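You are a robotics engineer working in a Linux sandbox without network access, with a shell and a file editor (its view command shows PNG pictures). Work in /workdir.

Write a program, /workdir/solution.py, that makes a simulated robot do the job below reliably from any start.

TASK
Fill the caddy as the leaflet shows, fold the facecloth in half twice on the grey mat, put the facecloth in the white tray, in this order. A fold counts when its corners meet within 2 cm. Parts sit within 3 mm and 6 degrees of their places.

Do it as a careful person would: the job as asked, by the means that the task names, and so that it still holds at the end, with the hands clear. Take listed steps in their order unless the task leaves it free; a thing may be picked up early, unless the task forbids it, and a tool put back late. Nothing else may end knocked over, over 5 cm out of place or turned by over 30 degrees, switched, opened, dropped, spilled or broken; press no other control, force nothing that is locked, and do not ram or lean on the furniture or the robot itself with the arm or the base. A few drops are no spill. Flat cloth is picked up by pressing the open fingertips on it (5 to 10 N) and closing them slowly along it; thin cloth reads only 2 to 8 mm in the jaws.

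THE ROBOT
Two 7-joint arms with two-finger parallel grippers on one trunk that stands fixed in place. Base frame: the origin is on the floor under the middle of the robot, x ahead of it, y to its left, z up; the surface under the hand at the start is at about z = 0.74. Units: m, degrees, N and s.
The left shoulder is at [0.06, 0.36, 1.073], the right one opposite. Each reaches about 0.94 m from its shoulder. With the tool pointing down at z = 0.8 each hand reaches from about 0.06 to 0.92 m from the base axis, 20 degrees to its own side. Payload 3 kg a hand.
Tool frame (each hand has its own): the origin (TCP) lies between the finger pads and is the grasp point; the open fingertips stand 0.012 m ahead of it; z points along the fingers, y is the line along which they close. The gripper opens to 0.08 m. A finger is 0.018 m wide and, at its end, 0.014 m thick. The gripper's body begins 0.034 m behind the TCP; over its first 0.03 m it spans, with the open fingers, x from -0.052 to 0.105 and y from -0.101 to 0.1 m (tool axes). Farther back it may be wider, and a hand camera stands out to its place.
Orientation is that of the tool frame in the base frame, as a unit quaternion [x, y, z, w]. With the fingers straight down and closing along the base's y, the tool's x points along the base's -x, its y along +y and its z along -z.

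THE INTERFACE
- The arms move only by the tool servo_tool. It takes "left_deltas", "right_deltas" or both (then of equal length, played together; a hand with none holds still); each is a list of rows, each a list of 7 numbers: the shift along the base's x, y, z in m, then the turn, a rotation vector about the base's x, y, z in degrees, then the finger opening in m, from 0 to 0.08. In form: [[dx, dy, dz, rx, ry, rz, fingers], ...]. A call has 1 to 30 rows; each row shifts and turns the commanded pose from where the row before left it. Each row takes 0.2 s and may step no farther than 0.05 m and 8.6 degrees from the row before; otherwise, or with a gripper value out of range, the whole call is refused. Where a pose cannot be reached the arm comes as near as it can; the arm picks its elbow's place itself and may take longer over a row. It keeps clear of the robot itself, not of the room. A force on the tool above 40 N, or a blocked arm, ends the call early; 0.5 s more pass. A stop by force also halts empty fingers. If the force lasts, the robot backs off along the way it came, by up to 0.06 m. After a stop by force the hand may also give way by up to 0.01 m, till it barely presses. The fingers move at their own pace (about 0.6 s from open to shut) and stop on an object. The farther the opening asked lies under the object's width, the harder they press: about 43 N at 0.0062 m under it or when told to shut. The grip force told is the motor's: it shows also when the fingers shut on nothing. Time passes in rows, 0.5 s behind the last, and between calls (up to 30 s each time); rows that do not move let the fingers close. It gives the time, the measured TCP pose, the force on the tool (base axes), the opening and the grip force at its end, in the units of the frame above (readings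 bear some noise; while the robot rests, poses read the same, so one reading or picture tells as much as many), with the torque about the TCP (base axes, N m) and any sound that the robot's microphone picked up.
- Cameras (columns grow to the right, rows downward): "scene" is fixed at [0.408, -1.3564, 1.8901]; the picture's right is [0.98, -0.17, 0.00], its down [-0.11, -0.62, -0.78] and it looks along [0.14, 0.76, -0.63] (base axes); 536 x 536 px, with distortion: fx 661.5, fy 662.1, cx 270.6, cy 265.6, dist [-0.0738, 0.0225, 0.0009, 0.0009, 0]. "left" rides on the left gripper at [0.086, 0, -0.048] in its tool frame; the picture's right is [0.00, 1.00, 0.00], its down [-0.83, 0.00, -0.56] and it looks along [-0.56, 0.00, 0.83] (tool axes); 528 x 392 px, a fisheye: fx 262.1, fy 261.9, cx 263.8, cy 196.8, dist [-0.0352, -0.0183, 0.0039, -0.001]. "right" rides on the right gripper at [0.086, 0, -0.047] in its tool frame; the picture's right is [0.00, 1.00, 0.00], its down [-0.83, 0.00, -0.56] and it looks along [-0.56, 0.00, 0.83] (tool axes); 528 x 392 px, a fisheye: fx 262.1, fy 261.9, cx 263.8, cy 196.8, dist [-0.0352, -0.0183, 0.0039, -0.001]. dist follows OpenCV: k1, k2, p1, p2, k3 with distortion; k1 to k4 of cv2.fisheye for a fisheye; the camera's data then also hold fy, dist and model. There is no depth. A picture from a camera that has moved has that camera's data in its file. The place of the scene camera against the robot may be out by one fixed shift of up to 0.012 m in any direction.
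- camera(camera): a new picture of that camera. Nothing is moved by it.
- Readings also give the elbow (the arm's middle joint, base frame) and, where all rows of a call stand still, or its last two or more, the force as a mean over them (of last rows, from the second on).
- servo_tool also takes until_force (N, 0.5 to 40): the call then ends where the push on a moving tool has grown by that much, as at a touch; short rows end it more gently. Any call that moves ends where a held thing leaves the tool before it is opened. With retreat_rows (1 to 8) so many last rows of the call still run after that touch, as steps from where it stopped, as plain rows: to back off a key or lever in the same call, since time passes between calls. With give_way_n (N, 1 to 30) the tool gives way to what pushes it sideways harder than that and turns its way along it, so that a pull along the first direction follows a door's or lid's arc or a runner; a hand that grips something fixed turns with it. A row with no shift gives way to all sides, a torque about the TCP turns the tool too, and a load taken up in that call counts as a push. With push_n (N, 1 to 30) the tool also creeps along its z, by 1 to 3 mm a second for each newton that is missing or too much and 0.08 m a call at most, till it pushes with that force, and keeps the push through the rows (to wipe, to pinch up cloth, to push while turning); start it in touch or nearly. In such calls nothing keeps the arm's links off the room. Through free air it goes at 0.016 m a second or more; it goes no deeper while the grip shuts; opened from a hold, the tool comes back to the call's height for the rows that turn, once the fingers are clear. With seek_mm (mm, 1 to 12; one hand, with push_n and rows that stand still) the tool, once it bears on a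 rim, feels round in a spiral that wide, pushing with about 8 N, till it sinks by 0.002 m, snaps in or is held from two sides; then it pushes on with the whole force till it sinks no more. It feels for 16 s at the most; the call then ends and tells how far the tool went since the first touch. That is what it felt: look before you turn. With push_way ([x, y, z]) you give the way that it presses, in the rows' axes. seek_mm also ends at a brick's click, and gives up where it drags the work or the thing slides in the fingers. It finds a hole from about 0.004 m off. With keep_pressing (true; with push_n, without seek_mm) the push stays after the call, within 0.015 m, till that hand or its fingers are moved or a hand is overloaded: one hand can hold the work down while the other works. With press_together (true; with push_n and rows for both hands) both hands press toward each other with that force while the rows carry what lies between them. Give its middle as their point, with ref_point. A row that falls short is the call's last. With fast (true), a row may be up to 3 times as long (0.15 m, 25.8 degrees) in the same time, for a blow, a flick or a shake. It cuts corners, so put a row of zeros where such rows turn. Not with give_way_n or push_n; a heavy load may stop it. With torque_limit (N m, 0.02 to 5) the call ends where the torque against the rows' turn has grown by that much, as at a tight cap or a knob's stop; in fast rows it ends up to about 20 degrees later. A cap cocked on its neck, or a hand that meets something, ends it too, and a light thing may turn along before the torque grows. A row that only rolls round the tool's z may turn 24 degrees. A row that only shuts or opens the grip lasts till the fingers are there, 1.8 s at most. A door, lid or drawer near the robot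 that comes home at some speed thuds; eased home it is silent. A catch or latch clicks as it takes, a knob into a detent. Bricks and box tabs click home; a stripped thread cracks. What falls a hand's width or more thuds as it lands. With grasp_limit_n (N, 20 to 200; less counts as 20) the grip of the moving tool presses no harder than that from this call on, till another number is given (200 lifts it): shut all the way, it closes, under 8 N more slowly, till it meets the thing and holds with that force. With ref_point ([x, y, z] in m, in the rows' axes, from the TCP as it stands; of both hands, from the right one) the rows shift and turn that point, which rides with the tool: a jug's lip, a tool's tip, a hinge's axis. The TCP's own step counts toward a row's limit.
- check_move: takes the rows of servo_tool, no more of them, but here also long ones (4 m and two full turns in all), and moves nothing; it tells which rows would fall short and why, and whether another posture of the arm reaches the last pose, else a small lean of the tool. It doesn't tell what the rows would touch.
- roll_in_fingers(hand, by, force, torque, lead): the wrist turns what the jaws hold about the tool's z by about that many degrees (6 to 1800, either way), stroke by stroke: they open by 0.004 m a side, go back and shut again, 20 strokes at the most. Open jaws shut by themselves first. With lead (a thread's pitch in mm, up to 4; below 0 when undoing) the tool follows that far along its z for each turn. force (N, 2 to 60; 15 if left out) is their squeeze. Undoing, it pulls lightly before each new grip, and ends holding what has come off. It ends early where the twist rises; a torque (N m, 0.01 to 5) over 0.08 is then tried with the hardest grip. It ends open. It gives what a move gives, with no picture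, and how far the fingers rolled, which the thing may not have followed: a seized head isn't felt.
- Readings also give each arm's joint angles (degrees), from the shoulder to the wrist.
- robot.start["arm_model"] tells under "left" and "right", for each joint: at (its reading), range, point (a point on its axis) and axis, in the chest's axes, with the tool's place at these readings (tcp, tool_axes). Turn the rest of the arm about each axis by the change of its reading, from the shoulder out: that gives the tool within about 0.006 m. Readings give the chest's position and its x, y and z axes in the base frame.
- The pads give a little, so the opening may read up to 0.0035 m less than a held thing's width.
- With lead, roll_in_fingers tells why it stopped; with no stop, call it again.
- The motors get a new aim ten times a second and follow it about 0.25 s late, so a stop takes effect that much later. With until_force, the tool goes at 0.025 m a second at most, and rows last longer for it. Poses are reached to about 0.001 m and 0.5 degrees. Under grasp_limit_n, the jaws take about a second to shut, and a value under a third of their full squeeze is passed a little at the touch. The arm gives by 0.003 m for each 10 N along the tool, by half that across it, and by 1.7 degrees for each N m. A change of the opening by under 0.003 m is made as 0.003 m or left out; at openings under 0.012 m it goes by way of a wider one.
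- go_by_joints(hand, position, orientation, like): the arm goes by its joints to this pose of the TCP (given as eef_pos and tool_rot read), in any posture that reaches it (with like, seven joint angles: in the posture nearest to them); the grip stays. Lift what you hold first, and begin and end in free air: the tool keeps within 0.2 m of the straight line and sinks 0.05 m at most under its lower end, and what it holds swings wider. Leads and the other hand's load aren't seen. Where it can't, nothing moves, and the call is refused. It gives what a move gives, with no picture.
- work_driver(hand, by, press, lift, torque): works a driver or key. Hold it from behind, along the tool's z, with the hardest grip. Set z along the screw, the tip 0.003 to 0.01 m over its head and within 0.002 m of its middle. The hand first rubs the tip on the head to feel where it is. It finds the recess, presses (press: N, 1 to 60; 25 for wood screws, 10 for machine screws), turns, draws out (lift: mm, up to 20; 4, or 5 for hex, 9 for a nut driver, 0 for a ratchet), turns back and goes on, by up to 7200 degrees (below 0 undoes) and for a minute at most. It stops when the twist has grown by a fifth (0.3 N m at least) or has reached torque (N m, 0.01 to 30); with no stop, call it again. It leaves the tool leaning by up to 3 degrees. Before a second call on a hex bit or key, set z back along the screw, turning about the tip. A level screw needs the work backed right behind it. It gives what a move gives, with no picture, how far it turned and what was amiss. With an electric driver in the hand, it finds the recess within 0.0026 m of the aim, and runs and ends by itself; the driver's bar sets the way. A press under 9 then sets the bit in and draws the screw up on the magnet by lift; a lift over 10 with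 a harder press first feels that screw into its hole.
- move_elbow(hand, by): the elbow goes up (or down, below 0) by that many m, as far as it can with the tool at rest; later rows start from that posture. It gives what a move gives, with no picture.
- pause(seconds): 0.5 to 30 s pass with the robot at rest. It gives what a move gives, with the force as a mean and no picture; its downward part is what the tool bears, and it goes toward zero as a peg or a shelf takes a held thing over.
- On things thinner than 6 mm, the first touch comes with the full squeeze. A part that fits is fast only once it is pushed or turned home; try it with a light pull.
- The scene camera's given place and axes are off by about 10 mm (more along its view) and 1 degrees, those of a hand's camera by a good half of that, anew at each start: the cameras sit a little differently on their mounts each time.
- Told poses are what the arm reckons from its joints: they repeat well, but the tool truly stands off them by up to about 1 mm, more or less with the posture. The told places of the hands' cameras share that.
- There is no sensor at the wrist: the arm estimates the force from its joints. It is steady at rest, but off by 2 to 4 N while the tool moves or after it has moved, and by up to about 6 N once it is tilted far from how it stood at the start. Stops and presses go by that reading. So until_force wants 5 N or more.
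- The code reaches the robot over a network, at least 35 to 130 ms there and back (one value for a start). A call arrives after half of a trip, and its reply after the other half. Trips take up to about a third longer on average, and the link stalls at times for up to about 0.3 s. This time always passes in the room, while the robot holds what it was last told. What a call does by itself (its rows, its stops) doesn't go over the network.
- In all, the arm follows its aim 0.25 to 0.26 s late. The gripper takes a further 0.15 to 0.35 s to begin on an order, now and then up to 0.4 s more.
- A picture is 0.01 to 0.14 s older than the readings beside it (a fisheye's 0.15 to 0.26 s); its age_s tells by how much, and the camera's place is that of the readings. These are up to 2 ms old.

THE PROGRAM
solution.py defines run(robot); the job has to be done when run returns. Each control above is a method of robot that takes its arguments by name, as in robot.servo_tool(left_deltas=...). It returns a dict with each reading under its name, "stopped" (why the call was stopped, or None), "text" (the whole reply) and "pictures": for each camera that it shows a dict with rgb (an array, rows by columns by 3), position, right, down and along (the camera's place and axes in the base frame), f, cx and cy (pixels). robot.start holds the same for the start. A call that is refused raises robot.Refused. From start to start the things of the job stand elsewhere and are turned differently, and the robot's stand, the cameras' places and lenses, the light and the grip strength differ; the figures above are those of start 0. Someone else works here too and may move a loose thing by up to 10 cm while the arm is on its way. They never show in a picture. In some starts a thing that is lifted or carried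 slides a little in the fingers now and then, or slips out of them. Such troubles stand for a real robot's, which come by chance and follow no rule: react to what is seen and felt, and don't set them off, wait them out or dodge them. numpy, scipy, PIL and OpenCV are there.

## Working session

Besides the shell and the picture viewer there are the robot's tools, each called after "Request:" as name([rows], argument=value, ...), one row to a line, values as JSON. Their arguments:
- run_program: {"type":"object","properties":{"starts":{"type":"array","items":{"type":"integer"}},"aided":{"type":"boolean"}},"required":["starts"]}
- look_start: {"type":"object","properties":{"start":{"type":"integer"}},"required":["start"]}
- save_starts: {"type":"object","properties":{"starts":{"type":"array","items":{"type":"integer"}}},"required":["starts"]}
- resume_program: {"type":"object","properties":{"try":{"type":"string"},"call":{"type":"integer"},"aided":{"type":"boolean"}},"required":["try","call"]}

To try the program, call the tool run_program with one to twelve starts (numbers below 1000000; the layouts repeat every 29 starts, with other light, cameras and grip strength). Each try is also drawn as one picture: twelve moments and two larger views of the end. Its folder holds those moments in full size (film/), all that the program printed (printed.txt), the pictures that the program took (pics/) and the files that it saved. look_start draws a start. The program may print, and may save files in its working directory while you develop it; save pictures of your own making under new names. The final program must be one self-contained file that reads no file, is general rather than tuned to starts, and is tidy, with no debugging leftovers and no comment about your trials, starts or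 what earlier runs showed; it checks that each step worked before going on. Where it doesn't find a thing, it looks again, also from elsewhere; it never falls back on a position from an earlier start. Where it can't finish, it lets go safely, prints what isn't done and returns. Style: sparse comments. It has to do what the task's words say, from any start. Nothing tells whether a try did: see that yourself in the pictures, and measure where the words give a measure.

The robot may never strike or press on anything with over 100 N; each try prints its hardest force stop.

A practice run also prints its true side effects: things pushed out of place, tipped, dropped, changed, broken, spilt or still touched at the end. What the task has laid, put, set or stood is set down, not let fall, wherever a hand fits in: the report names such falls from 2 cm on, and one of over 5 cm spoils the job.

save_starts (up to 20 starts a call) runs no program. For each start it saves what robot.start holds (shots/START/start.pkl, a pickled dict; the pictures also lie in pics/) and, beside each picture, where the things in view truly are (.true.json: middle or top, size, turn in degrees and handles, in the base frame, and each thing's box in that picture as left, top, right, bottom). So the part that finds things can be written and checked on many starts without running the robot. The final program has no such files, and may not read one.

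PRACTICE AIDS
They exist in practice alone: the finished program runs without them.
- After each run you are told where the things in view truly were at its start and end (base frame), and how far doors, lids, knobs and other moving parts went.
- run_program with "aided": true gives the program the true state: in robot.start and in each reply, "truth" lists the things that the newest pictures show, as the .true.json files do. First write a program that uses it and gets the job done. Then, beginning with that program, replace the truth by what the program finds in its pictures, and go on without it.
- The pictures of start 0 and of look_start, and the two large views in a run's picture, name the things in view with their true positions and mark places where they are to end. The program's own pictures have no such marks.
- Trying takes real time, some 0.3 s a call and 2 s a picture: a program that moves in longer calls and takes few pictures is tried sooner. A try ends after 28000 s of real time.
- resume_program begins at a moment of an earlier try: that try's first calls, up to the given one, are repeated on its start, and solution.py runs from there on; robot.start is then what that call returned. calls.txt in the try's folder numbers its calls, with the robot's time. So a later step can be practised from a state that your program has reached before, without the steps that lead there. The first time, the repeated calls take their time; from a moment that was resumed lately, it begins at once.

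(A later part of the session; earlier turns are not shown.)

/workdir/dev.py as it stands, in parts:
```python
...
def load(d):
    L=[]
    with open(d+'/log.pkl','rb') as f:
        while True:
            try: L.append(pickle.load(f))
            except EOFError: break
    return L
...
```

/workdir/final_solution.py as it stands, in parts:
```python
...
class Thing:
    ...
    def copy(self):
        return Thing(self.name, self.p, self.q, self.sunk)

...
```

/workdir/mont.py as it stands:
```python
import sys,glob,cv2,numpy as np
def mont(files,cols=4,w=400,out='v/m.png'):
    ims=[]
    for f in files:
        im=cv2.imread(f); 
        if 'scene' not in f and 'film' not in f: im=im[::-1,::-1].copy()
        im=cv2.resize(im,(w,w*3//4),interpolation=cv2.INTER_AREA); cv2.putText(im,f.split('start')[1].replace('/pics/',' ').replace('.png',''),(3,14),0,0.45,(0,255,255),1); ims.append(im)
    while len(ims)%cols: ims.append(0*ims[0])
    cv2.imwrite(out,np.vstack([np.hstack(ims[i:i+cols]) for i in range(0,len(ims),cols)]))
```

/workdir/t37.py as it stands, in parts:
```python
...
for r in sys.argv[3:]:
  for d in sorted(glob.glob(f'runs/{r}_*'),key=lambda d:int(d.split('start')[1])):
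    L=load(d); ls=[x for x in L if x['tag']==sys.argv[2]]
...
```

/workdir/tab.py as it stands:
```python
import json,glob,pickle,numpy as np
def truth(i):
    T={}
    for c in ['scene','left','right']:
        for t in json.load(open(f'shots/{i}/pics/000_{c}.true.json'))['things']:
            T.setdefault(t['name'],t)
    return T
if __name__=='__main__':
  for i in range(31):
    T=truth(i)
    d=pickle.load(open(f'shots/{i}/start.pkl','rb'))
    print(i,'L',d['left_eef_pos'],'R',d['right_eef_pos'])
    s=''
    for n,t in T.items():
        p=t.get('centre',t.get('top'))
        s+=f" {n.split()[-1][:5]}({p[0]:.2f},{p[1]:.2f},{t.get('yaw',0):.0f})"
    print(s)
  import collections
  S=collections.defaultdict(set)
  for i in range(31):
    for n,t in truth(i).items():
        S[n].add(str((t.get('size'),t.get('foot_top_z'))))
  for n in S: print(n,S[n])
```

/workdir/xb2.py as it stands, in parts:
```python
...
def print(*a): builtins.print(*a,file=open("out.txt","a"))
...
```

```bash
cd /workdir; grep -n -A14 "plan brush" runs/113_start4003/out.txt | cut -c1-200; python3 - <<'E'
from dev import *
L=load('runs/113_start4003')
for i in range(len(L)):
    l=L[i]; t=[t for t in l['truth'] or [] if t['name']=='scrubbing brush']
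    if t and i>24: print(i,l['tag'],l['thing'],{k:v for k,v in t[0].items() if k not in('box','name','size')})
E
echo; tail -32 runs/113_start503/out.txt | cut -c1-250; python3 sd.py 113
```

```text
62:208.8 plan brush (0.026, 0.066, 90, -0.004) 0.008 0.006
63-213.7   pic 27 call 116 take brush
64-213.7 there brush 0.72 1.0 [1.5 0.9 0. ]
65-220.1 carry brush 792.0
66-224.2   pic 28 call 123 seat brush
67-224.2 measure brush 0.977 [-0.5  0.   0. ]
68-228.5 down brush 0 [-1.1 -0.   0.3] -0.294
69-232.1   pic 29 call 128 put_in brush
70-232.1 seen brush 0.983 0.91 1.562 0.113
71-232.1 plan dropper (0.055, 0.015, 0, 0) 0.045 0.017
72-236.5   pic 30 call 131 take dropper
73-236.5 there dropper 0.881 0.908 [-0.7  0.3  0. ]
74-243.8 carry dropper 782.0
75-247.8   pic 31 call 138 seat dropper
76-247.8 measure dropper 0.917 [-0.3  0.   0. ]
25 seat lid {'centre': [0.592, 0.165, 0.752], 'yaw': 128.0, 'tilt': 0, 'foot_top_z': [0.74, 0.764]}
26 put_in lid {'centre': [0.592, 0.165, 0.752], 'yaw': 128.0, 'tilt': 0, 'foot_top_z': [0.74, 0.764]}
27 take brush {'centre': [0.592, 0.165, 0.752], 'yaw': 128.0, 'tilt': 0, 'foot_top_z': [0.74, 0.764]}
28 seat brush {'centre': [0.75, 0.228, 0.794], 'yaw': 88.0, 'tilt': 0, 'foot_top_z': [0.782, 0.806]}
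29 put_in brush {'centre': [0.749, 0.229, 0.772], 'yaw': 88.0, 'tilt': 15, 'foot_top_z': [0.758, 0.787]}
30 take dropper {'centre': [0.749, 0.229, 0.772], 'yaw': 88.0, 'tilt': 15, 'foot_top_z': [0.758, 0.787]}
31 seat dropper {'centre': [0.749, 0.229, 0.772], 'yaw': 88.0, 'tilt': 15, 'foot_top_z': [0.758, 0.787]}
32 put_in dropper {'centre': [0.749, 0.229, 0.772], 'yaw': 88.0, 'tilt': 15, 'foot_top_z': [0.758, 0.787]}
33 take bowl {'centre': [0.749, 0.229, 0.772], 'yaw': 88.0, 'tilt': 15, 'foot_top_z': [0.758, 0.787]}
34 seat bowl {'centre': [0.749, 0.229, 0.772], 'yaw': 88.0, 'tilt': 15, 'foot_top_z': [0.758, 0.787]}
35 put_in bowl {'centre': [0.749, 0.229, 0.772], 'yaw': 88.0, 'tilt': 15, 'foot_top_z': [0.758, 0.787]}
36 outline  {'centre': [0.749, 0.229, 0.772], 'yaw': 88.0, 'tilt': 15, 'foot_top_z': [0.758, 0.787]}
37 look_again  {'centre': [0.749, 0.229, 0.772], 'yaw': 88.0, 'tilt': 15, 'foot_top_z': [0.758, 0.787]}
38 look_again  {'centre': [0.749, 0.229, 0.772], 'yaw': 88.0, 'tilt': 15, 'foot_top_z': [0.758, 0.787]}
39 outline  {'centre': [0.749, 0.229, 0.772], 'yaw': 88.0, 'tilt': 15, 'foot_top_z': [0.758, 0.787]}
40 outline  {'centre': [0.749, 0.229, 0.772], 'yaw': 88.0, 'tilt': 15, 'foot_top_z': [0.758, 0.787]}
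41 outline  {'centre': [0.749, 0.229, 0.772], 'yaw': 88.0, 'tilt': 15, 'foot_top_z': [0.758, 0.787]}
42 into_tray  {'centre': [0.749, 0.229, 0.772], 'yaw': 88.0, 'tilt': 15, 'foot_top_z': [0.758, 0.787]}
43 outline  {'centre': [0.749, 0.229, 0.772], 'yaw': 88.0, 'tilt': 15, 'foot_top_z': [0.758, 0.787]}
44 layer_left  {'centre': [0.749, 0.229, 0.772], 'yaw': 88.0, 'tilt': 15, 'foot_top_z': [0.758, 0.787]}
45 into_tray  {'centre': [0.749, 0.229, 0.772], 'yaw': 88.0, 'tilt': 15, 'foot_top_z': [0.758, 0.787]}
46 is_in_tray  {'centre': [0.749, 0.229, 0.772], 'yaw': 88.0, 'tilt': 15, 'foot_top_z': [0.758, 0.787]}
47 is_in_tray  {'centre': [0.749, 0.229, 0.772], 'yaw': 88.0, 'tilt': 15, 'foot_top_z': [0.758, 0.787]}

387.5   call 195 press r [0.6334, -0.0577, 0.7594] F[-3.8, -1.5, 7.4] op0.0696 g0.0 
388.9   call 196 drag r [0.6267, -0.0639, 0.7596] F[1.7, 2.7, 6.0] op0.0696 g0.1 
392.8   pic 42 call 199 outline 
392.8 outline 1 [[483.0, 4.5], [479.8, -126.4], [776.2, -132.9], [776.7, 11.2]] [295.1 137.5] -0.228
392.8 ## 1 [[774, 11], [482, 8], [482, 4], [771, -1]] top 0.758 0.52
392.8 off 0.228 [-1.5 -0.1]
405.7 %% clamp 1 [[278, 53, 1], [-14, 50, -15], [-14, 46, -24], [275, 41, -5]] 5.3 35.9 3.0 42
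419.0   pic 43 call 209 outline 
419.0 outline 2 [[662.3, 17.2], [671.2, -127.9], [856.8, -105.4], [833.4, 29.0]] [179.2 140.7] 5.985
419.0 ## 2 [[775, 11], [841, 32], [831, 31], [771, -1]] top 0.77 0.34
422.0   pic 44 call 211 into_tray 
422.0 off 174.015 [199.7   1.8]
430.9   call 215 press r [0.7563, -0.0475, 0.7642] F[-2.2, -1.7, 6.5] op0.07 g0.8 
437.5   call 216 drag r [0.7295, -0.0465, 0.7637] F[1.6, 0.4, 7.5] op0.07 g1.2 
444.2   call 217 drag r [0.5817, -0.0406, 0.7634] F[3.6, -0.5, 7.6] op0.07 g1.7 
446.2   call 218 drag r [0.5477, -0.0387, 0.7635] F[2.5, -1.9, 8.0] op0.07 g1.9 
451.9   pic 45 call 221 outline 
454.9   pic 46 call 223 outline 
459.6   pic 47 call 225 outline 
459.6 outline 2 [[487.7, 37.8], [488.4, -106.6], [634.9, -107.4], [648.6, 26.4]] [153.8 139.2] -2.465
459.6 ## 2 [[518, -90], [494, -98], [487, -103], [525, -81]] top 0.771 0.3
459.6 off 2.465 [-3.7 -0.5]
478.3 %% clamp 2 [[-7, -26, -51], [-31, -34, -108], [-38, -39, -87], [0, -17, -53]] 8.0 26.7 -1.4 47
478.3   pic 48 call 232 layer_left 
487.9   pic 49 call 235 into_tray 
487.9 tray 0.886 [0.4 1.1 0. ] -0.152
498.4 %% laid 2 [[-80, -59, -35], [-2, -28, 156], [-5, -18, 184], [-67, -53, -38]] 7.7 24.9 -0.5 49
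507.6   pic 50 call 243 is_in_tray 
510.5   pic 51 call 245 is_in_tray 
510.5 outline 2 [[679.6, -326.0], [659.4, -487.5], [860.8, -512.7], [880.9, -351.2]] [202.9 162.7] -7.125 IN [  8.3 -13.2] -7.166
510.5 ## 2 [[766, -502], [710, -469], [660, -451], [792, -502]] top 0.783 0.32
510.5 TROUBLE final the facecloth does not lie neatly
502  L-13,3 R-6,4 L3,13 R1,5 op5.0 =(-12,5)(-11,7)(-9,-4)M13 t73 =(-12,7)(-11,12)(-11,5)M16 t69 op9.4
    TRAY(3,0) =(-8,7)(-3,5)(-2,-7)M15 t73
503  L-12,3 R-4,3 L3,12 R1,4 L3,12 R0,4 op5.3 =(-11,5)(-25,73)(-25,63)M77 t70 =(-9,7)(-18,30)(-24,37)M44 t71 op8.0
    TRAY(8,-13) =(-3,26)(23,85)(34,137)M142 t83 !!510.5 TROUBLE final the facecloth does not lie neatly
504  L-12,4 R-6,4 L4,12 R1,6 op5.6 =(-12,4)(-11,6)(-5,-6)M13 t74 =(-10,7)(-11,13)(-7,6)M17 t68 op11.3
    TRAY(-6,2) =(-9,6)(-5,2)(-3,-13)M20 t74
505  L-13,4 R-6,4 L4,12 R2,7 op5.1 =(-11,5)(-9,10)(-5,-1)M13 t74 =(-11,6)(-10,12)(-6,6)M16 t71 op9.6
    TRAY(3,2) =(-7,8)(0,9)(5,-2)M15 t73
506  L-14,3 R-7,3 L3,13 R1,8 op5.3 =(-13,3)(-10,8)(-5,-4)M13 t76 =(-13,5)(-13,10)(-9,4)M16 t72 op9.7
    TRAY(6,0) =(-10,5)(-6,6)(-2,-7)M15 t83
507  L-12,3 R-5,3 L4,11 R1,4 op5.0 =(-11,4)(-9,14)(-7,6)M16 t72 =(-10,5)(-10,15)(-8,7)M18 t71 op9.4
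    TRAY(6,4) =(-7,6)(-4,10)(-3,-1)M11 t73
4003  L-14,4 R-5,4 L3,14 R0,6 op5.6 =(-14,5)(-13,6)(-10,-5)M15 t75 =(-13,8)(-14,13)(-12,8)M19 t70 op11.5
    TRAY(-10,1) =(-8,7)(-8,-1)(-5,-15)M22 t74
4009  L-11,4 R-5,4 L5,11 R1,6 op4.9 =(-10,5)(-7,12)(-4,4)M14 t73 =(-10,6)(-7,14)(-5,8)M16 t71 op9.2
    TRAY(0,-1) =(-7,9)(2,11)(7,-2)M18 t73
```

View /workdir/runs/113_start503/film.png

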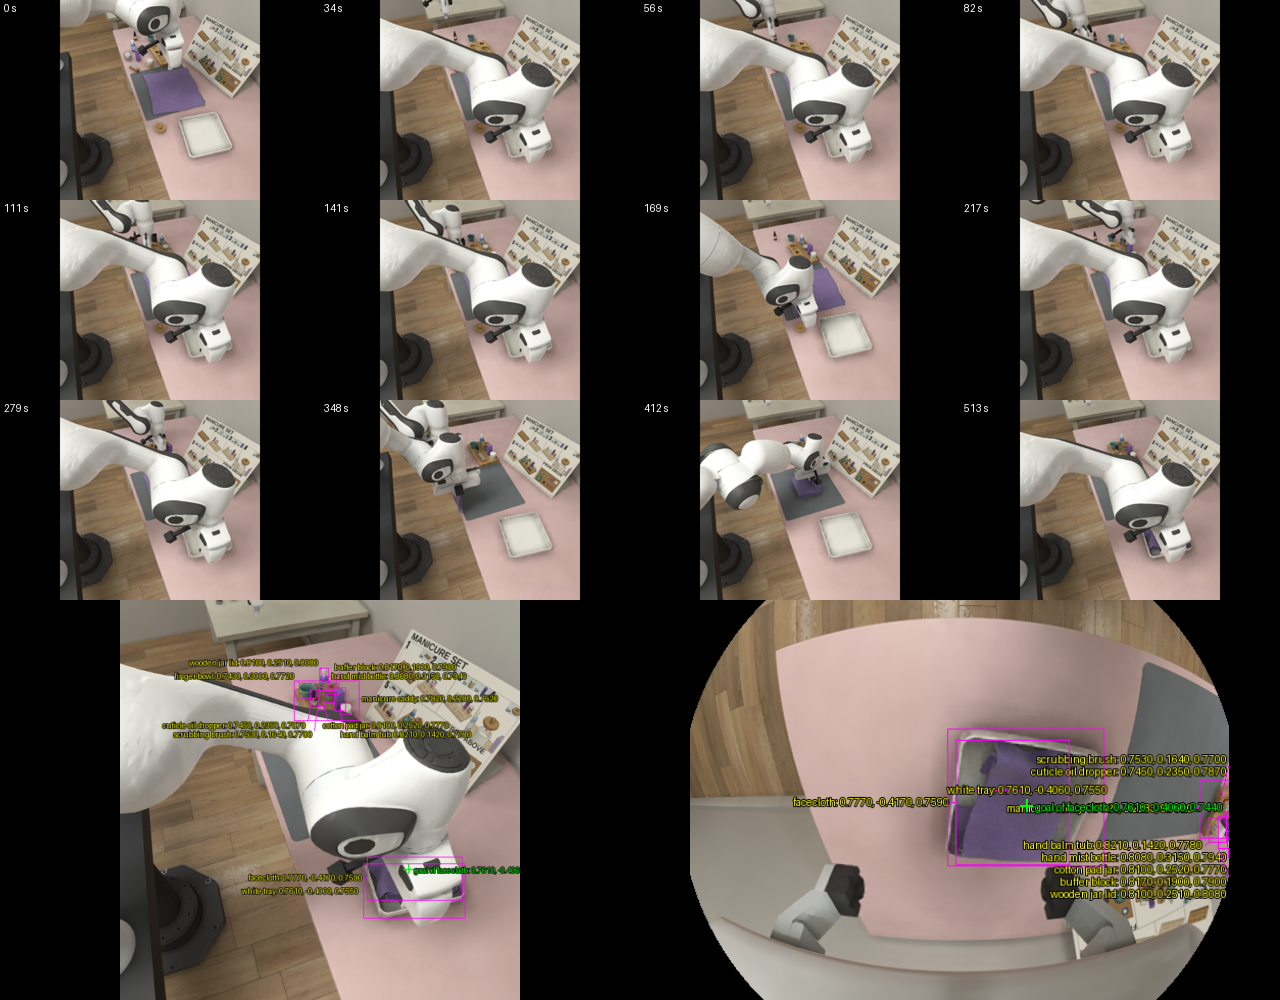

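```bash
cd /workdir; grep -n -B14 -A2 "pic 43" runs/113_start503/out.txt | cut -c1-220; grep -n "" runs/113_start503/calls.txt | sed -n 198,212p | cut -c1-260; ls runs/113_start503/film; python3 - <<'E'
from dev import *
L=load('runs/113_start503')
ims=[cv2.rotate(L[i]['pic']['rgb'][...,::-1].copy(),cv2.ROTATE_180) for i in (42,43,47)]
f=sorted(glob.glob('runs/113_start503/film/*'))
im=cv2.imread([x for x in f if '412' in x or '10' in x][0]); print(im.shape,f)
cv2.imwrite('v/b.png',np.vstack([np.hstack(ims[:2]),np.hstack([ims[2],cv2.resize(im,(528,392))])]))
E
```

```text
106-363.7 off -89.292 [-56.6  -4. ]
107-371.4   call 187 press r [0.649, -0.0614, 0.7593] F[-4.2, -2.8, 8.3] op0.0696 g0.0 
108-375.8   call 188 drag r [0.6253, -0.0601, 0.7594] F[3.3, -1.4, 7.8] op0.0696 g0.1 
109-380.3   pic 41 call 191 outline 
110-380.3 outline 1 [[483.2, 3.6], [484.6, -130.2], [783.8, -125.8], [782.6, 18.1]] [299.5 138.9] 1.389
111-380.3 ## 1 [[780, 18], [483, 7], [482, 3], [777, 6]] top 0.759 0.51
112-380.3 off -1.389 [5.3 6.8]
113-387.5   call 195 press r [0.6334, -0.0577, 0.7594] F[-3.8, -1.5, 7.4] op0.0696 g0.0 
114-388.9   call 196 drag r [0.6267, -0.0639, 0.7596] F[1.7, 2.7, 6.0] op0.0696 g0.1 
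115-392.8   pic 42 call 199 outline 
116-392.8 outline 1 [[483.0, 4.5], [479.8, -126.4], [776.2, -132.9], [776.7, 11.2]] [295.1 137.5] -0.228
117-392.8 ## 1 [[774, 11], [482, 8], [482, 4], [771, -1]] top 0.758 0.52
118-392.8 off 0.228 [-1.5 -0.1]
119-405.7 %% clamp 1 [[278, 53, 1], [-14, 50, -15], [-14, 46, -24], [275, 41, -5]] 5.3 35.9 3.0 42
120:419.0   pic 43 call 209 outline 
121-419.0 outline 2 [[662.3, 17.2], [671.2, -127.9], [856.8, -105.4], [833.4, 29.0]] [179.2 140.7] 5.985
122-419.0 ## 2 [[775, 11], [841, 32], [831, 31], [771, -1]] top 0.77 0.34
198:198 392.8 s servo_tool
199:199 392.9 s camera
200:200 399.0 s servo_tool
201:201 400.4 s servo_tool
202:202 402.7 s servo_tool
203:203 403.5 s servo_tool
204:204 405.7 s servo_tool
205:205 411.6 s servo_tool
206:206 413.4 s servo_tool
207:207 415.1 s servo_tool
208:208 419.0 s servo_tool
209:209 419.1 s camera
210:210 422.0 s servo_tool
211:211 422.1 s camera
212:212 426.2 s servo_tool
00_0s.png
01_34s.png
02_56s.png
03_82s.png
04_111s.png
05_141s.png
06_169s.png
07_217s.png
08_279s.png
09_348s.png
10_412s.png
11_513s.png
(400, 640, 3) ['runs/113_start503/film/00_0s.png', 'runs/113_start503/film/01_34s.png', 'runs/113_start503/film/02_56s.png', 'runs/113_start503/film/03_82s.png', 'runs/113_start503/film/04_111s.png', 'runs/113_start503/film/05_141s.png', 'runs/113_start503/film/06_169s.png', 'runs/113_start503/film/07_217s.png', 'runs/113_start503/film/08_279s.png', 'runs/113_start503/film/09_348s.png', 'runs/113_start503/film/10_412s.png', 'runs/113_start503/film/11_513s.png']
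```

View /workdir/v/b.png

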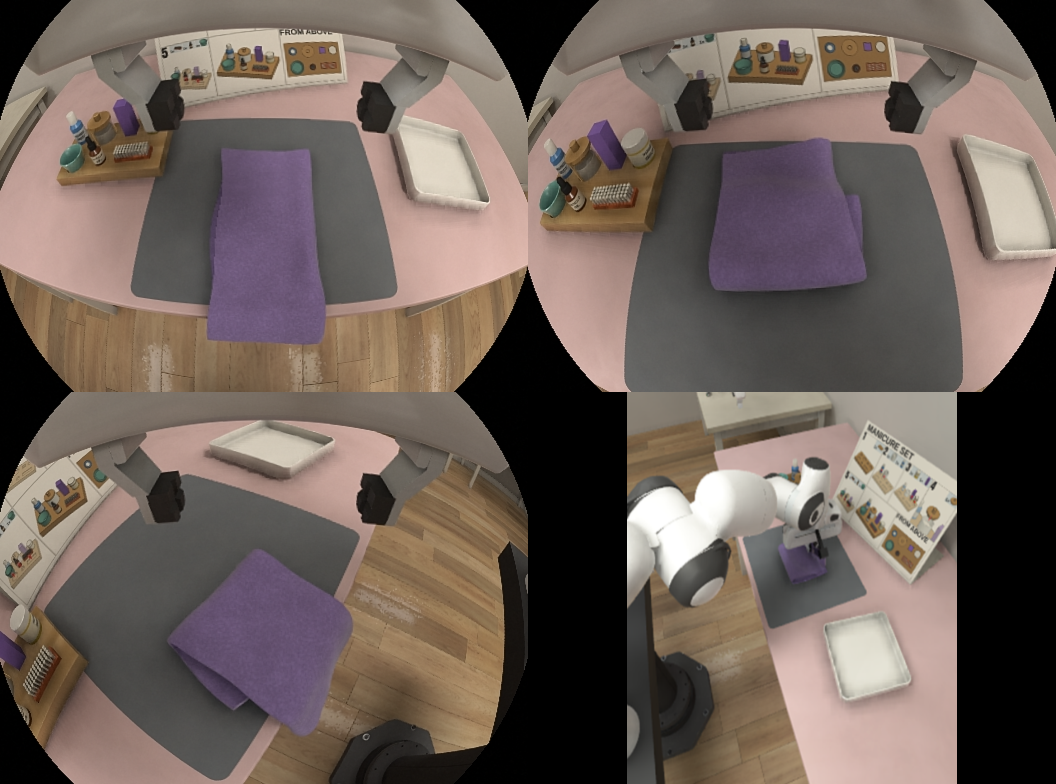

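```bash
cd /workdir; ls runs | cut -d_ -f1 | uniq -c | tail -16 | tr '\n' ' '; python3 sd.py 109 110 112 | cut -c1-200; cat un.py | head -30
```

```text
     12 098      12 099       6 100       1 101       1 102      10 103      10 104      12 105      12 106      12 107       8 108      10 109      12 110      12 111       2 112       8 113 464  L-10,3 R0,4 L4,7 R1,0 op4.9 =(-8,4)(-5,13)(-7,2)M14 t73 =(-9,6)(-8,17)(-8,7)M19 t71 op9.3
    TRAY(6,0) =(-4,6)(5,16)(5,3)M17 t75
465  L-1,7 R0,6 L8,1 R3,1 op5.1 =(1,8)(1,12)(1,2)M12 t75 =(0,7)(-1,13)(-2,4)M13 t75 op9.3
    TRAY(4,-2) =(5,10)(6,9)(2,-4)M14 t80
466  L1,8 R-1,7 L8,0 R2,1 op5.2 =(1,8)(3,11)(2,4)M11 t76 =(1,8)(3,14)(1,8)M14 t75 op9.6
    TRAY(4,0) =(3,14)(6,12)(4,5)M14 t82
467  L-9,2 R-1,4 L3,7 R1,1 op4.9 =(-7,3)(-7,6)(-7,-3)M9 t74 =(-7,6)(-9,10)(-10,2)M13 t69 op9.5
    TRAY(2,2) =(0,9)(6,10)(5,-2)M12 t78
468  L-1,7 R-1,7 L8,0 R2,2 op5.0 =(0,7)(2,15)(2,6)M15 t73 =(-1,8)(3,19)(3,11)M19 t74 op9.0
    TRAY(6,3) =(2,11)(6,14)(7,5)M15 t77
469  L-2,4 R4,3 L5,2 R0,-2 op5.0 =(-2,5)(3,13)(-3,2)M13 t77 =(-2,5)(2,13)(-4,4)M13 t76 op9.4
    TRAY(2,2) =(-1,7)(7,8)(0,-3)M13 t82
470  L-1,7 R-1,7 L8,-1 R3,1 op5.3 =(2,9)(3,14)(4,10)M14 t77 =(1,9)(3,17)(4,13)M17 t80 op9.3
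    TRAY(6,3) =(4,14)(11,16)(11,10)M19 t85
471  L-4,8 R-2,7 L8,2 R2,3 op5.4 =(-2,8)(-1,19)(0,15)M19 t73 =(-3,9)(0,22)(1,18)M22 t74 op9.3
    TRAY(5,3) =(2,13)(3,18)(5,13)M19 t77
472  L-15,3 R2,2 L2,15 R-2,-1 op4.8 =(-15,4)(-14,9)(-16,-4)M17 t72 =(-14,7)(-15,12)(-17,3)M19 t72 op9.2
    TRAY(6,-2) =(-12,6)(-8,5)(-9,-10)M16 t83
473  L-1,7 R-1,8 L8,0 R4,2 op5.3 =(1,8)(1,10)(3,8)M10 t77 =(0,8)(-1,12)(-1,10)M12 t77 op9.7
    TRAY(4,3) =(4,10)(6,11)(3,5)M12 t84
474 ln:(55,55,55,45,20),f0:.029 L-6,1 R7,0 L1,5 R0,-5 op4.9 =(-6,1)(4,16)(-7,0)M19 t87 =(-3,7)(8,20)(-1,18)M21 t75 =(-4,7)(8,20)(-3,22)M22 t74 op12.2
    TRAY(-2,7) =(-3,52)(7,69)(-6,58)M69 t81
475 ln:(55,55,55,45,0),f0:.032 L-8,3 R0,3 L3,8 R1,0 op5.0 =(-8,4)(-4,4)(-5,-11)M15 t75 =(-7,8)(-3,14)(-6,7)M14 t67 op10.6
    TRAY(-1,1) =(-9,4)(-6,0)(-10,-20)M24 t91
476 ln:(45,45,45,45,20),f0:.032 L-4,4 R3,4 L4,4 R1,-1 op5.0 =(-4,3)(0,4)(-3,-8)M12 t75 =(-4,7)(-1,12)(-5,4)M12 t73 op9.6
    TRAY(2,-2) =(-2,7)(1,1)(-3,-12)M19 t83
478 ln:(55,55,55,45,0),f0:.032 L2,9 R-4,9 L10,-3 R5,4 op5.6 =(2,11)(7,7)(12,7)M14 t75 =(2,13)(9,12)(12,11)M16 t75 op10.0
    TRAY(7,1) =(0,14)(8,10)(13,7)M15 t77
479 ln:(45,45,45,45,20),f0:.032 L0,9 R-3,8 L9,1 R7,5 !!131.9 TROUBLE the facecloth does not lie neatly
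480 ln:(55,55,55,45,20),f0:.029 L1,9 R-1,8 L9,-1 R5,3 op5.6 =(2,9)(5,8)(7,3)M9 t74 =(1,10)(3,13)(4,8)M13 t75 op9.9
    TRAY(3,3) =(1,13)(8,8)(7,4)M13 t80
481 ln:(55,55,55,45,0),f0:.032 L-9,3 R-1,2 L4,8 R0,1 op5.0 =(-8,3)(-4,2)(-5,-12)M15 t75 =(-7,10)(-3,13)(-5,4)M14 t66 op9.2
    TRAY(7,-1) =(-7,9)(3,5)(0,-10)M20 t73
482 ln:(45,45,45,45,20),f0:.032 L-9,3 R-3,4 L5,9 R0,3 op5.3 =(-8,5)(-3,5)(-2,-8)M14 t77 =(-7,10)(-2,14)(0,6)M14 t66 op9.5
    TRAY(6,0) =(-5,11)(7,8)(8,-6)M22 t71
484 ln:(55,55,55,45,0),f0:.032 L1,7 R1,6 L7,0 R3,0 op4.9 =(1,7)(9,8)(6,-2)M12 t87 =(0,8)(6,21)(2,18)M22 t86 !!178.6 TROUBLE the facecloth does not lie neatly
493 ln:(55,55,55,45,0),f0:.032 L3,9 R-1,8 L10,-3 R5,2 op5.2 =(4,9)(7,4)(10,-4)M14 t77 =(2,9)(6,14)(4,11)M15 t74 op12.0
    TRAY(-8,2) =(4,9)(5,-4)(2,-13)M22 t82
496 ln:(55,55,55,45,0),f0:.032 L2,8 R-1,8 L8,-2 R3,2 op5.4 =(2,9)(5,6)(5,3)M9 t79 =(1,10)(3,13)(2,10)M13 t76 op9.9
    TRAY(5,2) =(-2,9)(4,2)(3,0)M11 t81
501 ln:(55,55,55,45,20),f0:.029 L2,10 R-4,9 L11,-1 R6,5 op4.7 =(2,11)(6,7)(10,7)M12 t75 =(1,13)(6,13)(9,11)M14 t74 op8.7
    TRAY(4,3) =(0,16)(7,12)(11,11)M16 t77
4003  L-13,3 R-5,3 L4,12 R0,4 op5.6 =(-12,5)(-10,9)(-7,-2)M14 t74 =(-12,6)(-12,11)(-9,4)M16 t70 op10.2
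    TRAY(1,1) =(-6,8)(-1,9)(2,-3)M14 t72
4009 
import numpy as np,sys
def show(s,c,yaw):
    c=np.array(c)*1000; a=np.radians((yaw+45)%90-45)
    ex=np.array([-np.sin(a),np.cos(a)]); ey=-np.array([np.cos(a),np.sin(a)])
    m=np.c_[(c[:,:2]-c[3,:2])@ex,(c[:,:2]-c[3,:2])@ey]
    M=max(np.linalg.norm(a[:2]-b[:2]) for a in c for b in c); M3=max(np.linalg.norm(a-b) for a in c for b in c)
    print(s,np.round(m[:3]).astype(int).tolist(),'M%.1f'%M,'3d %.1f'%M3); return m[:3]
if __name__=='__main__':
  D={3001:([[0.754, -0.556, 0.753], [0.739, -0.547, 0.759], [0.752, -0.546, 0.764], [0.762, -0.548, 0.747]],-96),
  3002:([[0.698, -0.455, 0.753], [0.697, -0.443, 0.761], [0.71, -0.442, 0.765], [0.707, -0.453, 0.747]],-103),
  3003:([[0.727, -0.468, 0.753], [0.724, -0.461, 0.76], [0.734, -0.455, 0.766], [0.731, -0.463, 0.747]],-72),
  3004:([[0.759, -0.375, 0.753], [0.762, -0.366, 0.761], [0.778, -0.369, 0.765], [0.767, -0.369, 0.747]],-95),
  3005:([[0.638, -0.52, 0.753], [0.641, -0.513, 0.761], [0.655, -0.51, 0.766], [0.649, -0.513, 0.747]],-97),
  3006:([[0.698, -0.518, 0.753], [0.701, -0.514, 0.761], [0.714, -0.515, 0.765], [0.708, -0.513, 0.747]],-102),
  3007:([[0.701, -0.371, 0.753], [0.696, -0.363, 0.761], [0.709, -0.361, 0.765], [0.711, -0.364, 0.747]],-93),
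  3008:([[0.667, -0.361, 0.752], [0.655, -0.353, 0.76], [0.67, -0.357, 0.765], [0.674, -0.353, 0.747]],-89),
  3009:([[0.724, -0.384, 0.753], [0.729, -0.383, 0.761], [0.74, -0.389, 0.765], [0.735, -0.381, 0.747]],-127),
  3010:([[0.695, -0.319, 0.753], [0.701, -0.312, 0.761], [0.715, -0.318, 0.766], [0.705, -0.316, 0.748]],-118),
  3011:([[0.625, -0.464, 0.753], [0.629, -0.459, 0.761], [0.641, -0.457, 0.765], [0.634, -0.456, 0.747]],-90),
  3012:([[0.661, -0.51, 0.753], [0.659, -0.505, 0.761], [0.67, -0.5, 0.765], [0.669, -0.502, 0.747]],-77)}
  m=np.array([show(s,*v) for s,v in D.items()]); print(m.mean(0).round(1),m.std(0).round(1))
```

```bash
cd /workdir; cat > t113.py <<'E'
import glob,numpy as np
R=[]
for d in sorted(glob.glob('runs/09[4-8]*')+glob.glob('runs/1*')):
    try: T=open(d+'/out.txt').read().split('\n')
    except: continue
    c2=None;last=None
    for l in T:
        w=l.split()
        if len(w)<3: continue
        if w[1]=='outline': P=np.array(eval(l[l.index('[['):l.index(']]')+2])); tray=' IN ' in l
        if w[1]=='##' and w[2]=='2':
            c=np.array(eval(l[l.index('[['):l.index(']]')+2]))
            k=np.argmin(np.linalg.norm(P-c.mean(0),axis=1)); e=P[k-1]-P[k]+P[k-2]-P[k-3]; a=np.arctan2(e[1],e[0])
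            m=np.round((c-c[3])@np.array([[np.cos(a),-np.sin(a)],[np.sin(a),np.cos(a)]])).astype(int); M=max(np.linalg.norm(a-b) for a in c for b in c)
            if tray and c2: R.append((c2[0],f"{d[5:]} op{c2[0]} near{c2[2][2][:2,0].round()} clamp{c2[1]} pre{c2[2][0][:3,1]} M{c2[2][1]:.0f} -> {m[:3,1]} dM{M:.0f}")); c2=None
            last=(m,M,P)
        if w[1]=='%%' and w[2]=='clamp' and w[3]=='2':
            rest=l[l.index(']]')+2:].split(); c2=(float(rest[0]),[x[2] for x in eval(l[l.index('[['):l.index(']]')+2])],last)
for _,s in sorted(R): print(s)
E
python3 t113.py | cut -c1-170
```

```text
096_start326 op7.7 near[476. 475.] clamp[0, 11, 10, -64] pre[ 4 15  6] M18 -> [60 59 49] dM70
113_start503 op8.0 near[488. 488.] clamp[-51, -108, -87, -53] pre[ 7 30 37] M44 -> [ 26  85 137] dM142
096_start338 op8.5 near[472. 471.] clamp[13, 23, 18, 1] pre[ 4 14  3] M17 -> [ 7 10 -1] dM11
096_start322 op8.6 near[475. 472.] clamp[14, 25, 21, 4] pre[ 5 13  4] M15 -> [ 5  7 -3] dM10
110_start501 op8.7 near[516. 522.] clamp[25, 25, 30, 5] pre[13 13 11] M14 -> [16 12 11] dM16
096_start324 op8.9 near[469. 472.] clamp[19, 23, 15, 7] pre[ 5 10  1] M14 -> [  7   3 -10] dM18
097_start322 op8.9 near[467. 470.] clamp[21, 34, 27, 6] pre[ 5 15  8] M19 -> [10 15  4] dM16
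097_start324 op8.9 near[466. 468.] clamp[22, 35, 25, 5] pre[ 6 17  8] M18 -> [11 17  4] dM17
098_start2012 op8.9 near[467. 471.] clamp[22, 29, 22, 7] pre[ 6 12  6] M15 -> [ 8  6 -7] dM16
097_start326 op9.0 near[470. 471.] clamp[19, 30, 23, 6] pre[ 5 12  4] M16 -> [ 7 10 -3] dM13
100_start3001 op9.0 near[468. 474.] clamp[13, 27, 25, 0] pre[ 5 18 11] M21 -> [ 8 17  8] dM17
100_start3010 op9.0 near[466. 466.] clamp[20, 33, 23, 5] pre[ 5 18  4] M19 -> [ 6 13 -2] dM16
105_start411 op9.0 near[466. 468.] clamp[16, 30, 21, 4] pre[ 5 17  7] M19 -> [ 4 11 -3] dM15
106_start3007 op9.0 near[517. 519.] clamp[19, 30, 25, 4] pre[ 5 15  9] M17 -> [ 9 13  2] dM13
106_start425 op9.0 near[467. 472.] clamp[24, 30, 23, 6] pre[ 7 13  7] M14 -> [11  8 -4] dM17
107_start435 op9.0 near[471. 472.] clamp[19, 25, 20, 9] pre[ 6 11  3] M16 -> [  5   0 -10] dM17
109_start468 op9.0 near[517. 519.] clamp[20, 32, 28, 5] pre[ 8 19 11] M19 -> [11 14  5] dM15
097_start343 op9.2 near[475. 474.] clamp[14, 27, 22, 1] pre[ 8 19  9] M21 -> [ 8 12  1] dM13
098_start2009 op9.2 near[515. 519.] clamp[21, 32, 23, 7] pre[ 5 13  6] M18 -> [ 9 10 -4] dM14
100_start3002 op9.2 near[466. 470.] clamp[21, 33, 26, 9] pre[ 5 13  6] M17 -> [ 6 10 -3] dM14
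100_start3008 op9.2 near[470. 471.] clamp[21, 29, 23, 9] pre[ 5 12  4] M15 -> [ 6  6 -7] dM17
105_start3001 op9.2 near[472. 471.] clamp[15, 30, 25, 3] pre[ 4 17  8] M19 -> [ 7 14  2] dM15
105_start3008 op9.2 near[467. 471.] clamp[19, 31, 21, 9] pre[ 5 11  3] M18 -> [ 5  6 -7] dM13
105_start3010 op9.2 near[467. 467.] clamp[20, 35, 26, 5] pre[ 5 18  9] M18 -> [ 7 17  2] dM17
105_start423 op9.2 near[514. 519.] clamp[20, 34, 26, 4] pre[ 5 17  9] M18 -> [12 19  7] dM19
106_start3008 op9.2 near[470. 471.] clamp[20, 31, 23, 7] pre[ 4 13  4] M17 -> [ 7  6 -5] dM14
107_start432 op9.2 near[467. 472.] clamp[21, 28, 22, 8] pre[ 6 12  6] M16 -> [ 7  6 -6] dM15
109_start472 op9.2 near[515. 521.] clamp[21, 29, 21, 8] pre[ 7 12  3] M19 -> [  6   5 -10] dM16
110_start481 op9.2 near[517. 524.] clamp[18, 23, 16, 4] pre[10 13  4] M14 -> [  9   5 -10] dM20
113_start4009 op9.2 near[467. 470.] clamp[-66, -62, -46, -70] pre[ 6 14  8] M16 -> [ 9 11 -2] dM18
105_start3007 op9.3 near[515. 520.] clamp[24, 31, 23, 8] pre[ 7 12  6] M16 -> [ 9 10 -2] dM13
109_start464 op9.3 near[465. 468.] clamp[18, 30, 26, 5] pre[ 6 17  7] M19 -> [ 6 16  3] dM17
109_start465 op9.3 near[468. 471.] clamp[20, 29, 23, 7] pre[ 7 13  4] M13 -> [10  9 -4] dM14
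109_start470 op9.3 near[468. 472.] clamp[16, 27, 26, 1] pre[ 9 17 13] M17 -> [14 16 10] dM19
109_start471 op9.3 near[465. 470.] clamp[17, 29, 32, 0] pre[ 9 22 18] M22 -> [13 18 13] dM19
097_start338 op9.4 near[466. 468.] clamp[23, 33, 26, 10] pre[ 5 13  6] M17 -> [ 7 12  1] dM12
105_start425 op9.4 near[470. 471.] clamp[25, 33, 26, 10] pre[ 5 13  6] M15 -> [11 11 -1] dM18
106_start431 op9.4 near[470. 472.] clamp[24, 27, 23, 10] pre[ 7 12  6] M14 -> [10  7 -4] dM18
109_start469 op9.4 near[469. 474.] clamp[20, 30, 24, 8] pre[ 5 13  4] M13 -> [ 7  8 -3] dM13
113_start502 op9.4 near[468. 470.] clamp[-75, -67, -49, -79] pre[ 7 12  5] M16 -> [ 7  5 -7] dM15
113_start507 op9.4 near[471. 471.] clamp[-61, -57, -45, -66] pre[ 5 15  7] M18 -> [ 6 10 -1] dM11
096_start328 op9.5 near[471. 474.] clamp[14, 21, 15, 4] pre[ 5 10  1] M16 -> [ 4  3 -8] dM14
096_start343 op9.5 near[474. 474.] clamp[16, 22, 15, 7] pre[ 5 10  1] M15 -> [  4   0 -13] dM17
096_start344 op9.5 near[473. 474.] clamp[15, 22, 17, 4] pre[ 6 10  1] M14 -> [ 7  4 -6] dM16
098_start2001 op9.5 near[467. 472.] clamp[23, 29, 23, 10] pre[ 7 12  6] M16 -> [ 6  6 -5] dM13
098_start2005 op9.5 near[518. 521.] clamp[20, 31, 22, 7] pre[ 5 13  4] M17 -> [ 7  8 -6] dM16
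105_start409 op9.5 near[465. 470.] clamp[23, 31, 22, 6] pre[ 8 15  9] M17 -> [12  9 -4] dM19
105_start422 op9.5 near[467. 471.] clamp[20, 27, 21, 11] pre[ 5 10  2] M14 -> [  2   3 -11] dM15
106_start3001 op9.5 near[470. 471.] clamp[18, 30, 26, 7] pre[ 6 14  8] M16 -> [ 6 12  1] dM15
106_start409 op9.5 near[466. 471.] clamp[23, 29, 22, 6] pre[10 14  8] M16 -> [11  8 -3] dM18
106_start422 op9.5 near[472. 471.] clamp[22, 27, 22, 11] pre[ 6 10  3] M15 -> [ 5  3 -9] dM15
106_start423 op9.5 near[518. 522.] clamp[27, 31, 25, 10] pre[ 8 12  6] M14 -> [11  9 -3] dM19
107_start434 op9.5 near[470. 470.] clamp[21, 33, 26, 11] pre[ 6 12  6] M17 -> [ 4  6 -6] dM12
107_start438 op9.5 near[471. 472.] clamp[20, 29, 21, 9] pre[ 6 11  2] M16 -> [ 6  7 -5] dM14
107_start439 op9.5 near[515. 519.] clamp[20, 33, 25, 6] pre[ 4 16  7] M19 -> [ 8 12 -1] dM13
109_start467 op9.5 near[468. 473.] clamp[21, 30, 23, 11] pre[ 6 10  2] M13 -> [ 9 10 -2] dM12
110_start482 op9.5 near[467. 471.] clamp[23, 29, 19, 3] pre[10 14  6] M14 -> [11  8 -6] dM22
098_start2006 op9.6 near[468. 469.] clamp[23, 29, 20, 11] pre[ 6 11  4] M19 -> [  5   2 -11] dM17
100_start3007 op9.6 near[516. 522.] clamp[23, 31, 23, 9] pre[ 6 12  5] M18 -> [ 8  9 -3] dM13
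105_start431 op9.6 near[469. 471.] clamp[21, 29, 24, 9] pre[ 5 12  5] M14 -> [ 8 11 -1] dM16
107_start443 op9.6 near[516. 518.] clamp[23, 32, 24, 10] pre[ 7 13  6] M19 -> [ 7  6 -7] dM14
109_start466 op9.6 near[466. 470.] clamp[24, 33, 27, 9] pre[ 8 14  8] M14 -> [14 12  5] dM14
110_start476 op9.6 near[469. 474.] clamp[21, 25, 17, 9] pre[ 7 12  4] M12 -> [  7   1 -12] dM19
113_start505 op9.6 near[468. 471.] clamp[-67, -61, -44, -72] pre[ 6 12  6] M16 -> [ 8  9 -2] dM15
096_start335 op9.7 near[469. 472.] clamp[15, 26, 18, 6] pre[ 4 11  2] M16 -> [  4   4 -10] dM15
098_start2007 op9.7 near[466. 470.] clamp[23, 32, 25, 10] pre[ 6 12  6] M18 -> [ 8  9 -3] dM14
098_start2008 op9.7 near[463. 470.] clamp[24, 32, 25, 9] pre[ 9 15 10] M17 -> [12 12 -1] dM17
105_start413 op9.7 near[464. 467.] clamp[24, 31, 23, 8] pre[ 8 14  8] M17 -> [10  9 -4] dM19
106_start411 op9.7 near[466. 470.] clamp[21, 28, 20, 8] pre[ 7 13  7] M16 -> [ 8  5 -8] dM18
107_start413 op9.7 near[467. 471.] clamp[24, 30, 23, 7] pre[ 7 12  4] M13 -> [12  8 -4] dM18
107_start436 op9.7 near[464. 470.] clamp[22, 29, 22, 7] pre[ 9 15  9] M17 -> [11  6 -6] dM20
109_start473 op9.7 near[468. 471.] clamp[24, 30, 31, 9] pre[ 8 12 10] M12 -> [10 11  5] dM12
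113_start506 op9.7 near[466. 471.] clamp[-74, -67, -47, -78] pre[ 5 10  4] M16 -> [ 5  6 -7] dM15
107_start433 op9.8 near[464. 469.] clamp[24, 32, 23, 10] pre[ 6 13  6] M16 -> [ 7  5 -8] dM17
097_start328 op9.9 near[468. 470.] clamp[23, 31, 25, 10] pre[ 6 12  5] M16 -> [ 8 10 -1] dM12
097_start335 op9.9 near[468. 470.] clamp[19, 29, 23, 9] pre[ 5 10  3] M16 -> [ 5  7 -5] dM12
098_start2003 op9.9 near[466. 468.] clamp[23, 30, 23, 10] pre[ 6 11  4] M16 -> [ 9  8 -5] dM16
098_start2010 op9.9 near[468. 470.] clamp[24, 30, 23, 10] pre[ 6 12  4] M16 -> [ 7  6 -6] dM16
100_start3004 op9.9 near[517. 520.] clamp[21, 31, 22, 6] pre[ 6 14  6] M17 -> [11 13 -1] dM17
110_start480 op9.9 near[471. 470.] clamp[24, 25, 26, 8] pre[10 13  8] M13 -> [13  8  4] dM13
110_start496 op9.9 near[468. 470.] clamp[25, 24, 26, 9] pre[10 13 10] M13 -> [9 2 0] dM11
097_start344 op10.0 near[465. 469.] clamp[20, 31, 27, 6] pre[ 5 16  8] M17 -> [10 17  6] dM17
107_start437 op10.0 near[466. 470.] clamp[22, 31, 23, 9] pre[ 6 12  3] M16 -> [ 7  6 -7] dM14
110_start478 op10.0 near[468. 472.] clamp[23, 26, 29, 6] pre[13 12 11] M16 -> [14 10  7] dM15
106_start3010 op10.1 near[468. 470.] clamp[28, 31, 22, -10] pre[ 8 13  6] M16 -> [  4  -2 -16] dM21
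098_start2004 op10.2 near[470. 472.] clamp[21, 28, 23, 11] pre[ 6 10  3] M15 -> [ 6  6 -7] dM16
112_start4003 op10.2 near[468. 471.] clamp[-71, -64, -47, -76] pre[ 6 11  4] M16 -> [ 8  9 -3] dM14
107_start441 op10.4 near[468. 472.] clamp[21, 32, 25, 9] pre[ 6 12  6] M17 -> [ 7 10 -1] dM12
105_start415 op10.5 near[468. 472.] clamp[17, 28, 24, 7] pre[ 5 13  5] M17 -> [ 7 11 -1] dM13
106_start415 op10.5 near[469. 470.] clamp[24, 28, 25, 9] pre[ 7 12  7] M16 -> [ 8  4 -6] dM16
107_start440 op10.5 near[466. 471.] clamp[26, 33, 26, 13] pre[ 6 11  3] M18 -> [ 4  4 -9] dM14
098_start2011 op10.6 near[469. 471.] clamp[22, 31, 24, 9] pre[ 7 12  5] M18 -> [ 8  7 -6] dM15
110_start475 op10.6 near[469. 476.] clamp[23, 32, 19, -14] pre[ 8 14  7] M14 -> [  4   0 -20] dM24
113_start504 op11.3 near[468. 470.] clamp[-77, -66, -46, -80] pre[ 7 13  6] M17 -> [  6   2 -13] dM20
113_start4003 op11.5 near[466. 470.] clamp[-83, -73, -53, -86] pre[ 8 13  8] M19 -> [  7  -1 -15] dM22
110_start493 op12.0 near[473. 468.] clamp[-6, 33, 26, -16] pre[ 9 14 11] M15 -> [  9  -4 -13] dM22
110_start474 op12.2 near[460. 465.] clamp[-13, -27, 40, -41] pre[ 7 20 22] M22 -> [52 69 58] dM69
```

```bash
cd /workdir; for r in 096 097 098 099 100 105 106 107 111 112 113; do f=$(ls runs/${r}_*/solution.py | head -1); echo $r $(grep -h "^FLAP\|^V = \|V.update({" $f | cut -c1-150 | tr '\n' ' '); grep -h VAR runs/${r}_*/out.txt 2>/dev/null| awk '{print $3}' | sort | uniq -c | tr '\n' ' '; echo; done
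```

```text
096 FLAP = (0.023, -0.003) V = dict(stop=3, pl=10, l1=45, l2=30, cy=0.03) V.update({'snap': 0, 'quit': 1, 'n': 6})
      4 {pl:-10}       4 {pl:0} 
097 FLAP = (0.023, -0.003) V = dict(stop=3, lo=0.026, ov=0.045) V.update({'snap': 0, 'quit': 0, 'n': 7})
      2 {lo:0.026}       2 {lo:0.034}       2 {lo:0.03}       1 {ov:0.02,ov2:0.015,lo:0.03}       1 {ov:0.024,ov2:0.012,lo:0.03} 
098 FLAP = (0.025, -0.003) V = dict(stop=3) V.update({})
     12 {} 
099 FLAP = (0.0245, -0.004)

100 FLAP = (0.0245, -0.004) V = dict(stop=3) V.update({'snap': 0, 'quit': 1, 'n': 6})
      6 {} 
105 FLAP = (0.0245, -0.004) V = dict(stop=3, ga=-0.002, step=0.02, slack=0, short=0, flap=0.0245) V.update({'stop': 3, 'step': 0.01, 'slack': 0.01, 'ga': -0.0025, 'quit': 1, 'n': 6})
     12 {} 
106 FLAP = (0.0245, -0.004) V = dict(stop=3, ga=-0.002, step=0.02, slack=0, short=0, flap=0.0245) V.update({'stop': 3, 'step': 0.02, 'slack': 0, 'flap': 0.0215, 'short': 0.006, 'ga': -0.002, 'quit': 1, 'n': 6})
     12 {} 
107 FLAP = (0.0255, -0.003) V = dict(stop=3) V.update({'stop': 3, 'quit': 1, 'n': 6})
     12 {} 
111 FLAP = (0.025, -0.003)

112 FLAP = (0.025, -0.003) V = dict(stop=3) V.update({})
      2 {} 
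113 FLAP = (0.025, -0.003) V = dict(stop=3) V.update({})
      8 {} 
```

```bash
cd /workdir; cat > t114.py <<'E'
import glob,numpy as np
FL={'096':(23,-3),'097':(23,-3),'098':(25,-3),'100':(24.5,-4),'107':(25.5,-3),'112':(25,-3),'113':(25,-3)}
S=[[],[],[]]
for r,(f0,f1) in FL.items():
  for d in sorted(glob.glob(f'runs/{r}_*')):
    ms=[];tr=None
    for l in open(d+'/out.txt'):
        w=l.split()
        if len(w)<3: continue
        if w[1]=='outline': P=np.array(eval(l[l.index('[['):l.index(']]')+2])); tray=' IN ' in l
        if w[1]=='##' and w[2]=='2':
            c=np.array(eval(l[l.index('[['):l.index(']]')+2]))
            k=np.argmin(np.linalg.norm(P-c.mean(0),axis=1)); e=P[k-1]-P[k]+P[k-2]-P[k-3]; a=np.arctan2(e[1],e[0])
            m=(c-c[3])@np.array([[np.cos(a),-np.sin(a)],[np.sin(a),np.cos(a)]])
            m[1:3]+=(0,f0-25)
            if tray: tr=m
            else: ms.append(m)
    if tr is not None and abs(tr).max()<40:
        S[0].append(ms[0]);S[1].append(ms[-1]);S[2].append(tr)
from un import *
exec(open('un.py').read().split("if __name__=='__main__':")[0])
S=[np.array(s) for s in S]
np.set_printoptions(precision=1,suppress=True,linewidth=200)
for s in S: print(len(s),s.mean(0)[:3].ravel(),s.std(0)[:3].ravel())
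for dx in (-3,0,3):
  for dy in (0,2,3,4,6):
    o=f'dx{dx} dy{dy}'
    for s in S:
        m=s.copy(); m[:,1:3]+=(dx,dy)
        M=np.linalg.norm(m[:,:,None]-m[:,None],axis=-1).max((1,2))
        o+=' | %.1f sd%.1f max%.1f >19:%d'%(M.mean(),M.std(),M.max(),(M>19).sum())
    print(o)
E
python3 t114.py
```

```text
52 [-11.7   3.9 -10.2   8.9  -7.3  -1.6] [1.1 0.8 1.7 2.4 1.8 2.9]
52 [-11.1   6.  -10.6  12.3  -8.4   4.7] [1.2 1.  2.1 2.3 2.1 2.7]
52 [-7.8  7.2 -2.7  7.4 -0.3 -4.9] [1.9 1.9 3.4 4.1 3.8 4.4]
dx-3 dy0 | 16.1 sd1.6 max19.1 >19:1 | 18.5 sd1.7 max21.7 >19:20 | 14.5 sd2.2 max21.9 >19:3
dx-3 dy2 | 17.3 sd1.8 max20.1 >19:11 | 19.9 sd1.7 max23.4 >19:36 | 14.1 sd2.0 max19.9 >19:2
dx-3 dy3 | 17.9 sd1.8 max20.9 >19:16 | 20.6 sd1.7 max24.2 >19:45 | 14.3 sd2.1 max20.2 >19:1
dx-3 dy4 | 18.6 sd1.8 max21.7 >19:22 | 21.4 sd1.7 max25.1 >19:47 | 14.6 sd2.3 max21.2 >19:2
dx-3 dy6 | 20.1 sd1.9 max23.3 >19:38 | 22.9 sd1.8 max26.9 >19:52 | 15.6 sd2.8 max23.2 >19:7
dx0 dy0 | 13.9 sd1.6 max16.7 >19:0 | 16.4 sd1.7 max20.1 >19:5 | 15.2 sd2.4 max22.2 >19:5
dx0 dy2 | 15.2 sd1.8 max18.3 >19:0 | 18.0 sd1.8 max21.9 >19:16 | 14.5 sd2.1 max20.2 >19:1
dx0 dy3 | 15.9 sd1.9 max19.2 >19:1 | 18.8 sd1.8 max22.9 >19:22 | 14.3 sd2.1 max20.0 >19:2
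dx0 dy4 | 16.6 sd1.9 max20.0 >19:6 | 19.6 sd1.8 max23.8 >19:33 | 14.4 sd2.2 max21.0 >19:3
dx0 dy6 | 18.2 sd2.0 max21.8 >19:20 | 21.3 sd1.9 max25.6 >19:47 | 15.2 sd2.6 max23.0 >19:6
dx3 dy0 | 13.1 sd1.2 max16.0 >19:0 | 14.8 sd1.7 max19.0 >19:0 | 16.6 sd2.6 max22.9 >19:9
dx3 dy2 | 13.7 sd1.6 max17.0 >19:0 | 16.4 sd1.9 max20.9 >19:4 | 15.6 sd2.4 max21.0 >19:6
dx3 dy3 | 14.3 sd1.8 max17.9 >19:0 | 17.2 sd1.9 max21.8 >19:9 | 15.3 sd2.3 max20.2 >19:4
dx3 dy4 | 15.0 sd2.0 max18.9 >19:0 | 18.1 sd1.9 max22.8 >19:15 | 15.1 sd2.3 max21.1 >19:4
dx3 dy6 | 16.7 sd2.1 max20.9 >19:6 | 19.9 sd2.0 max24.7 >19:36 | 15.4 sd2.6 max23.1 >19:6
```

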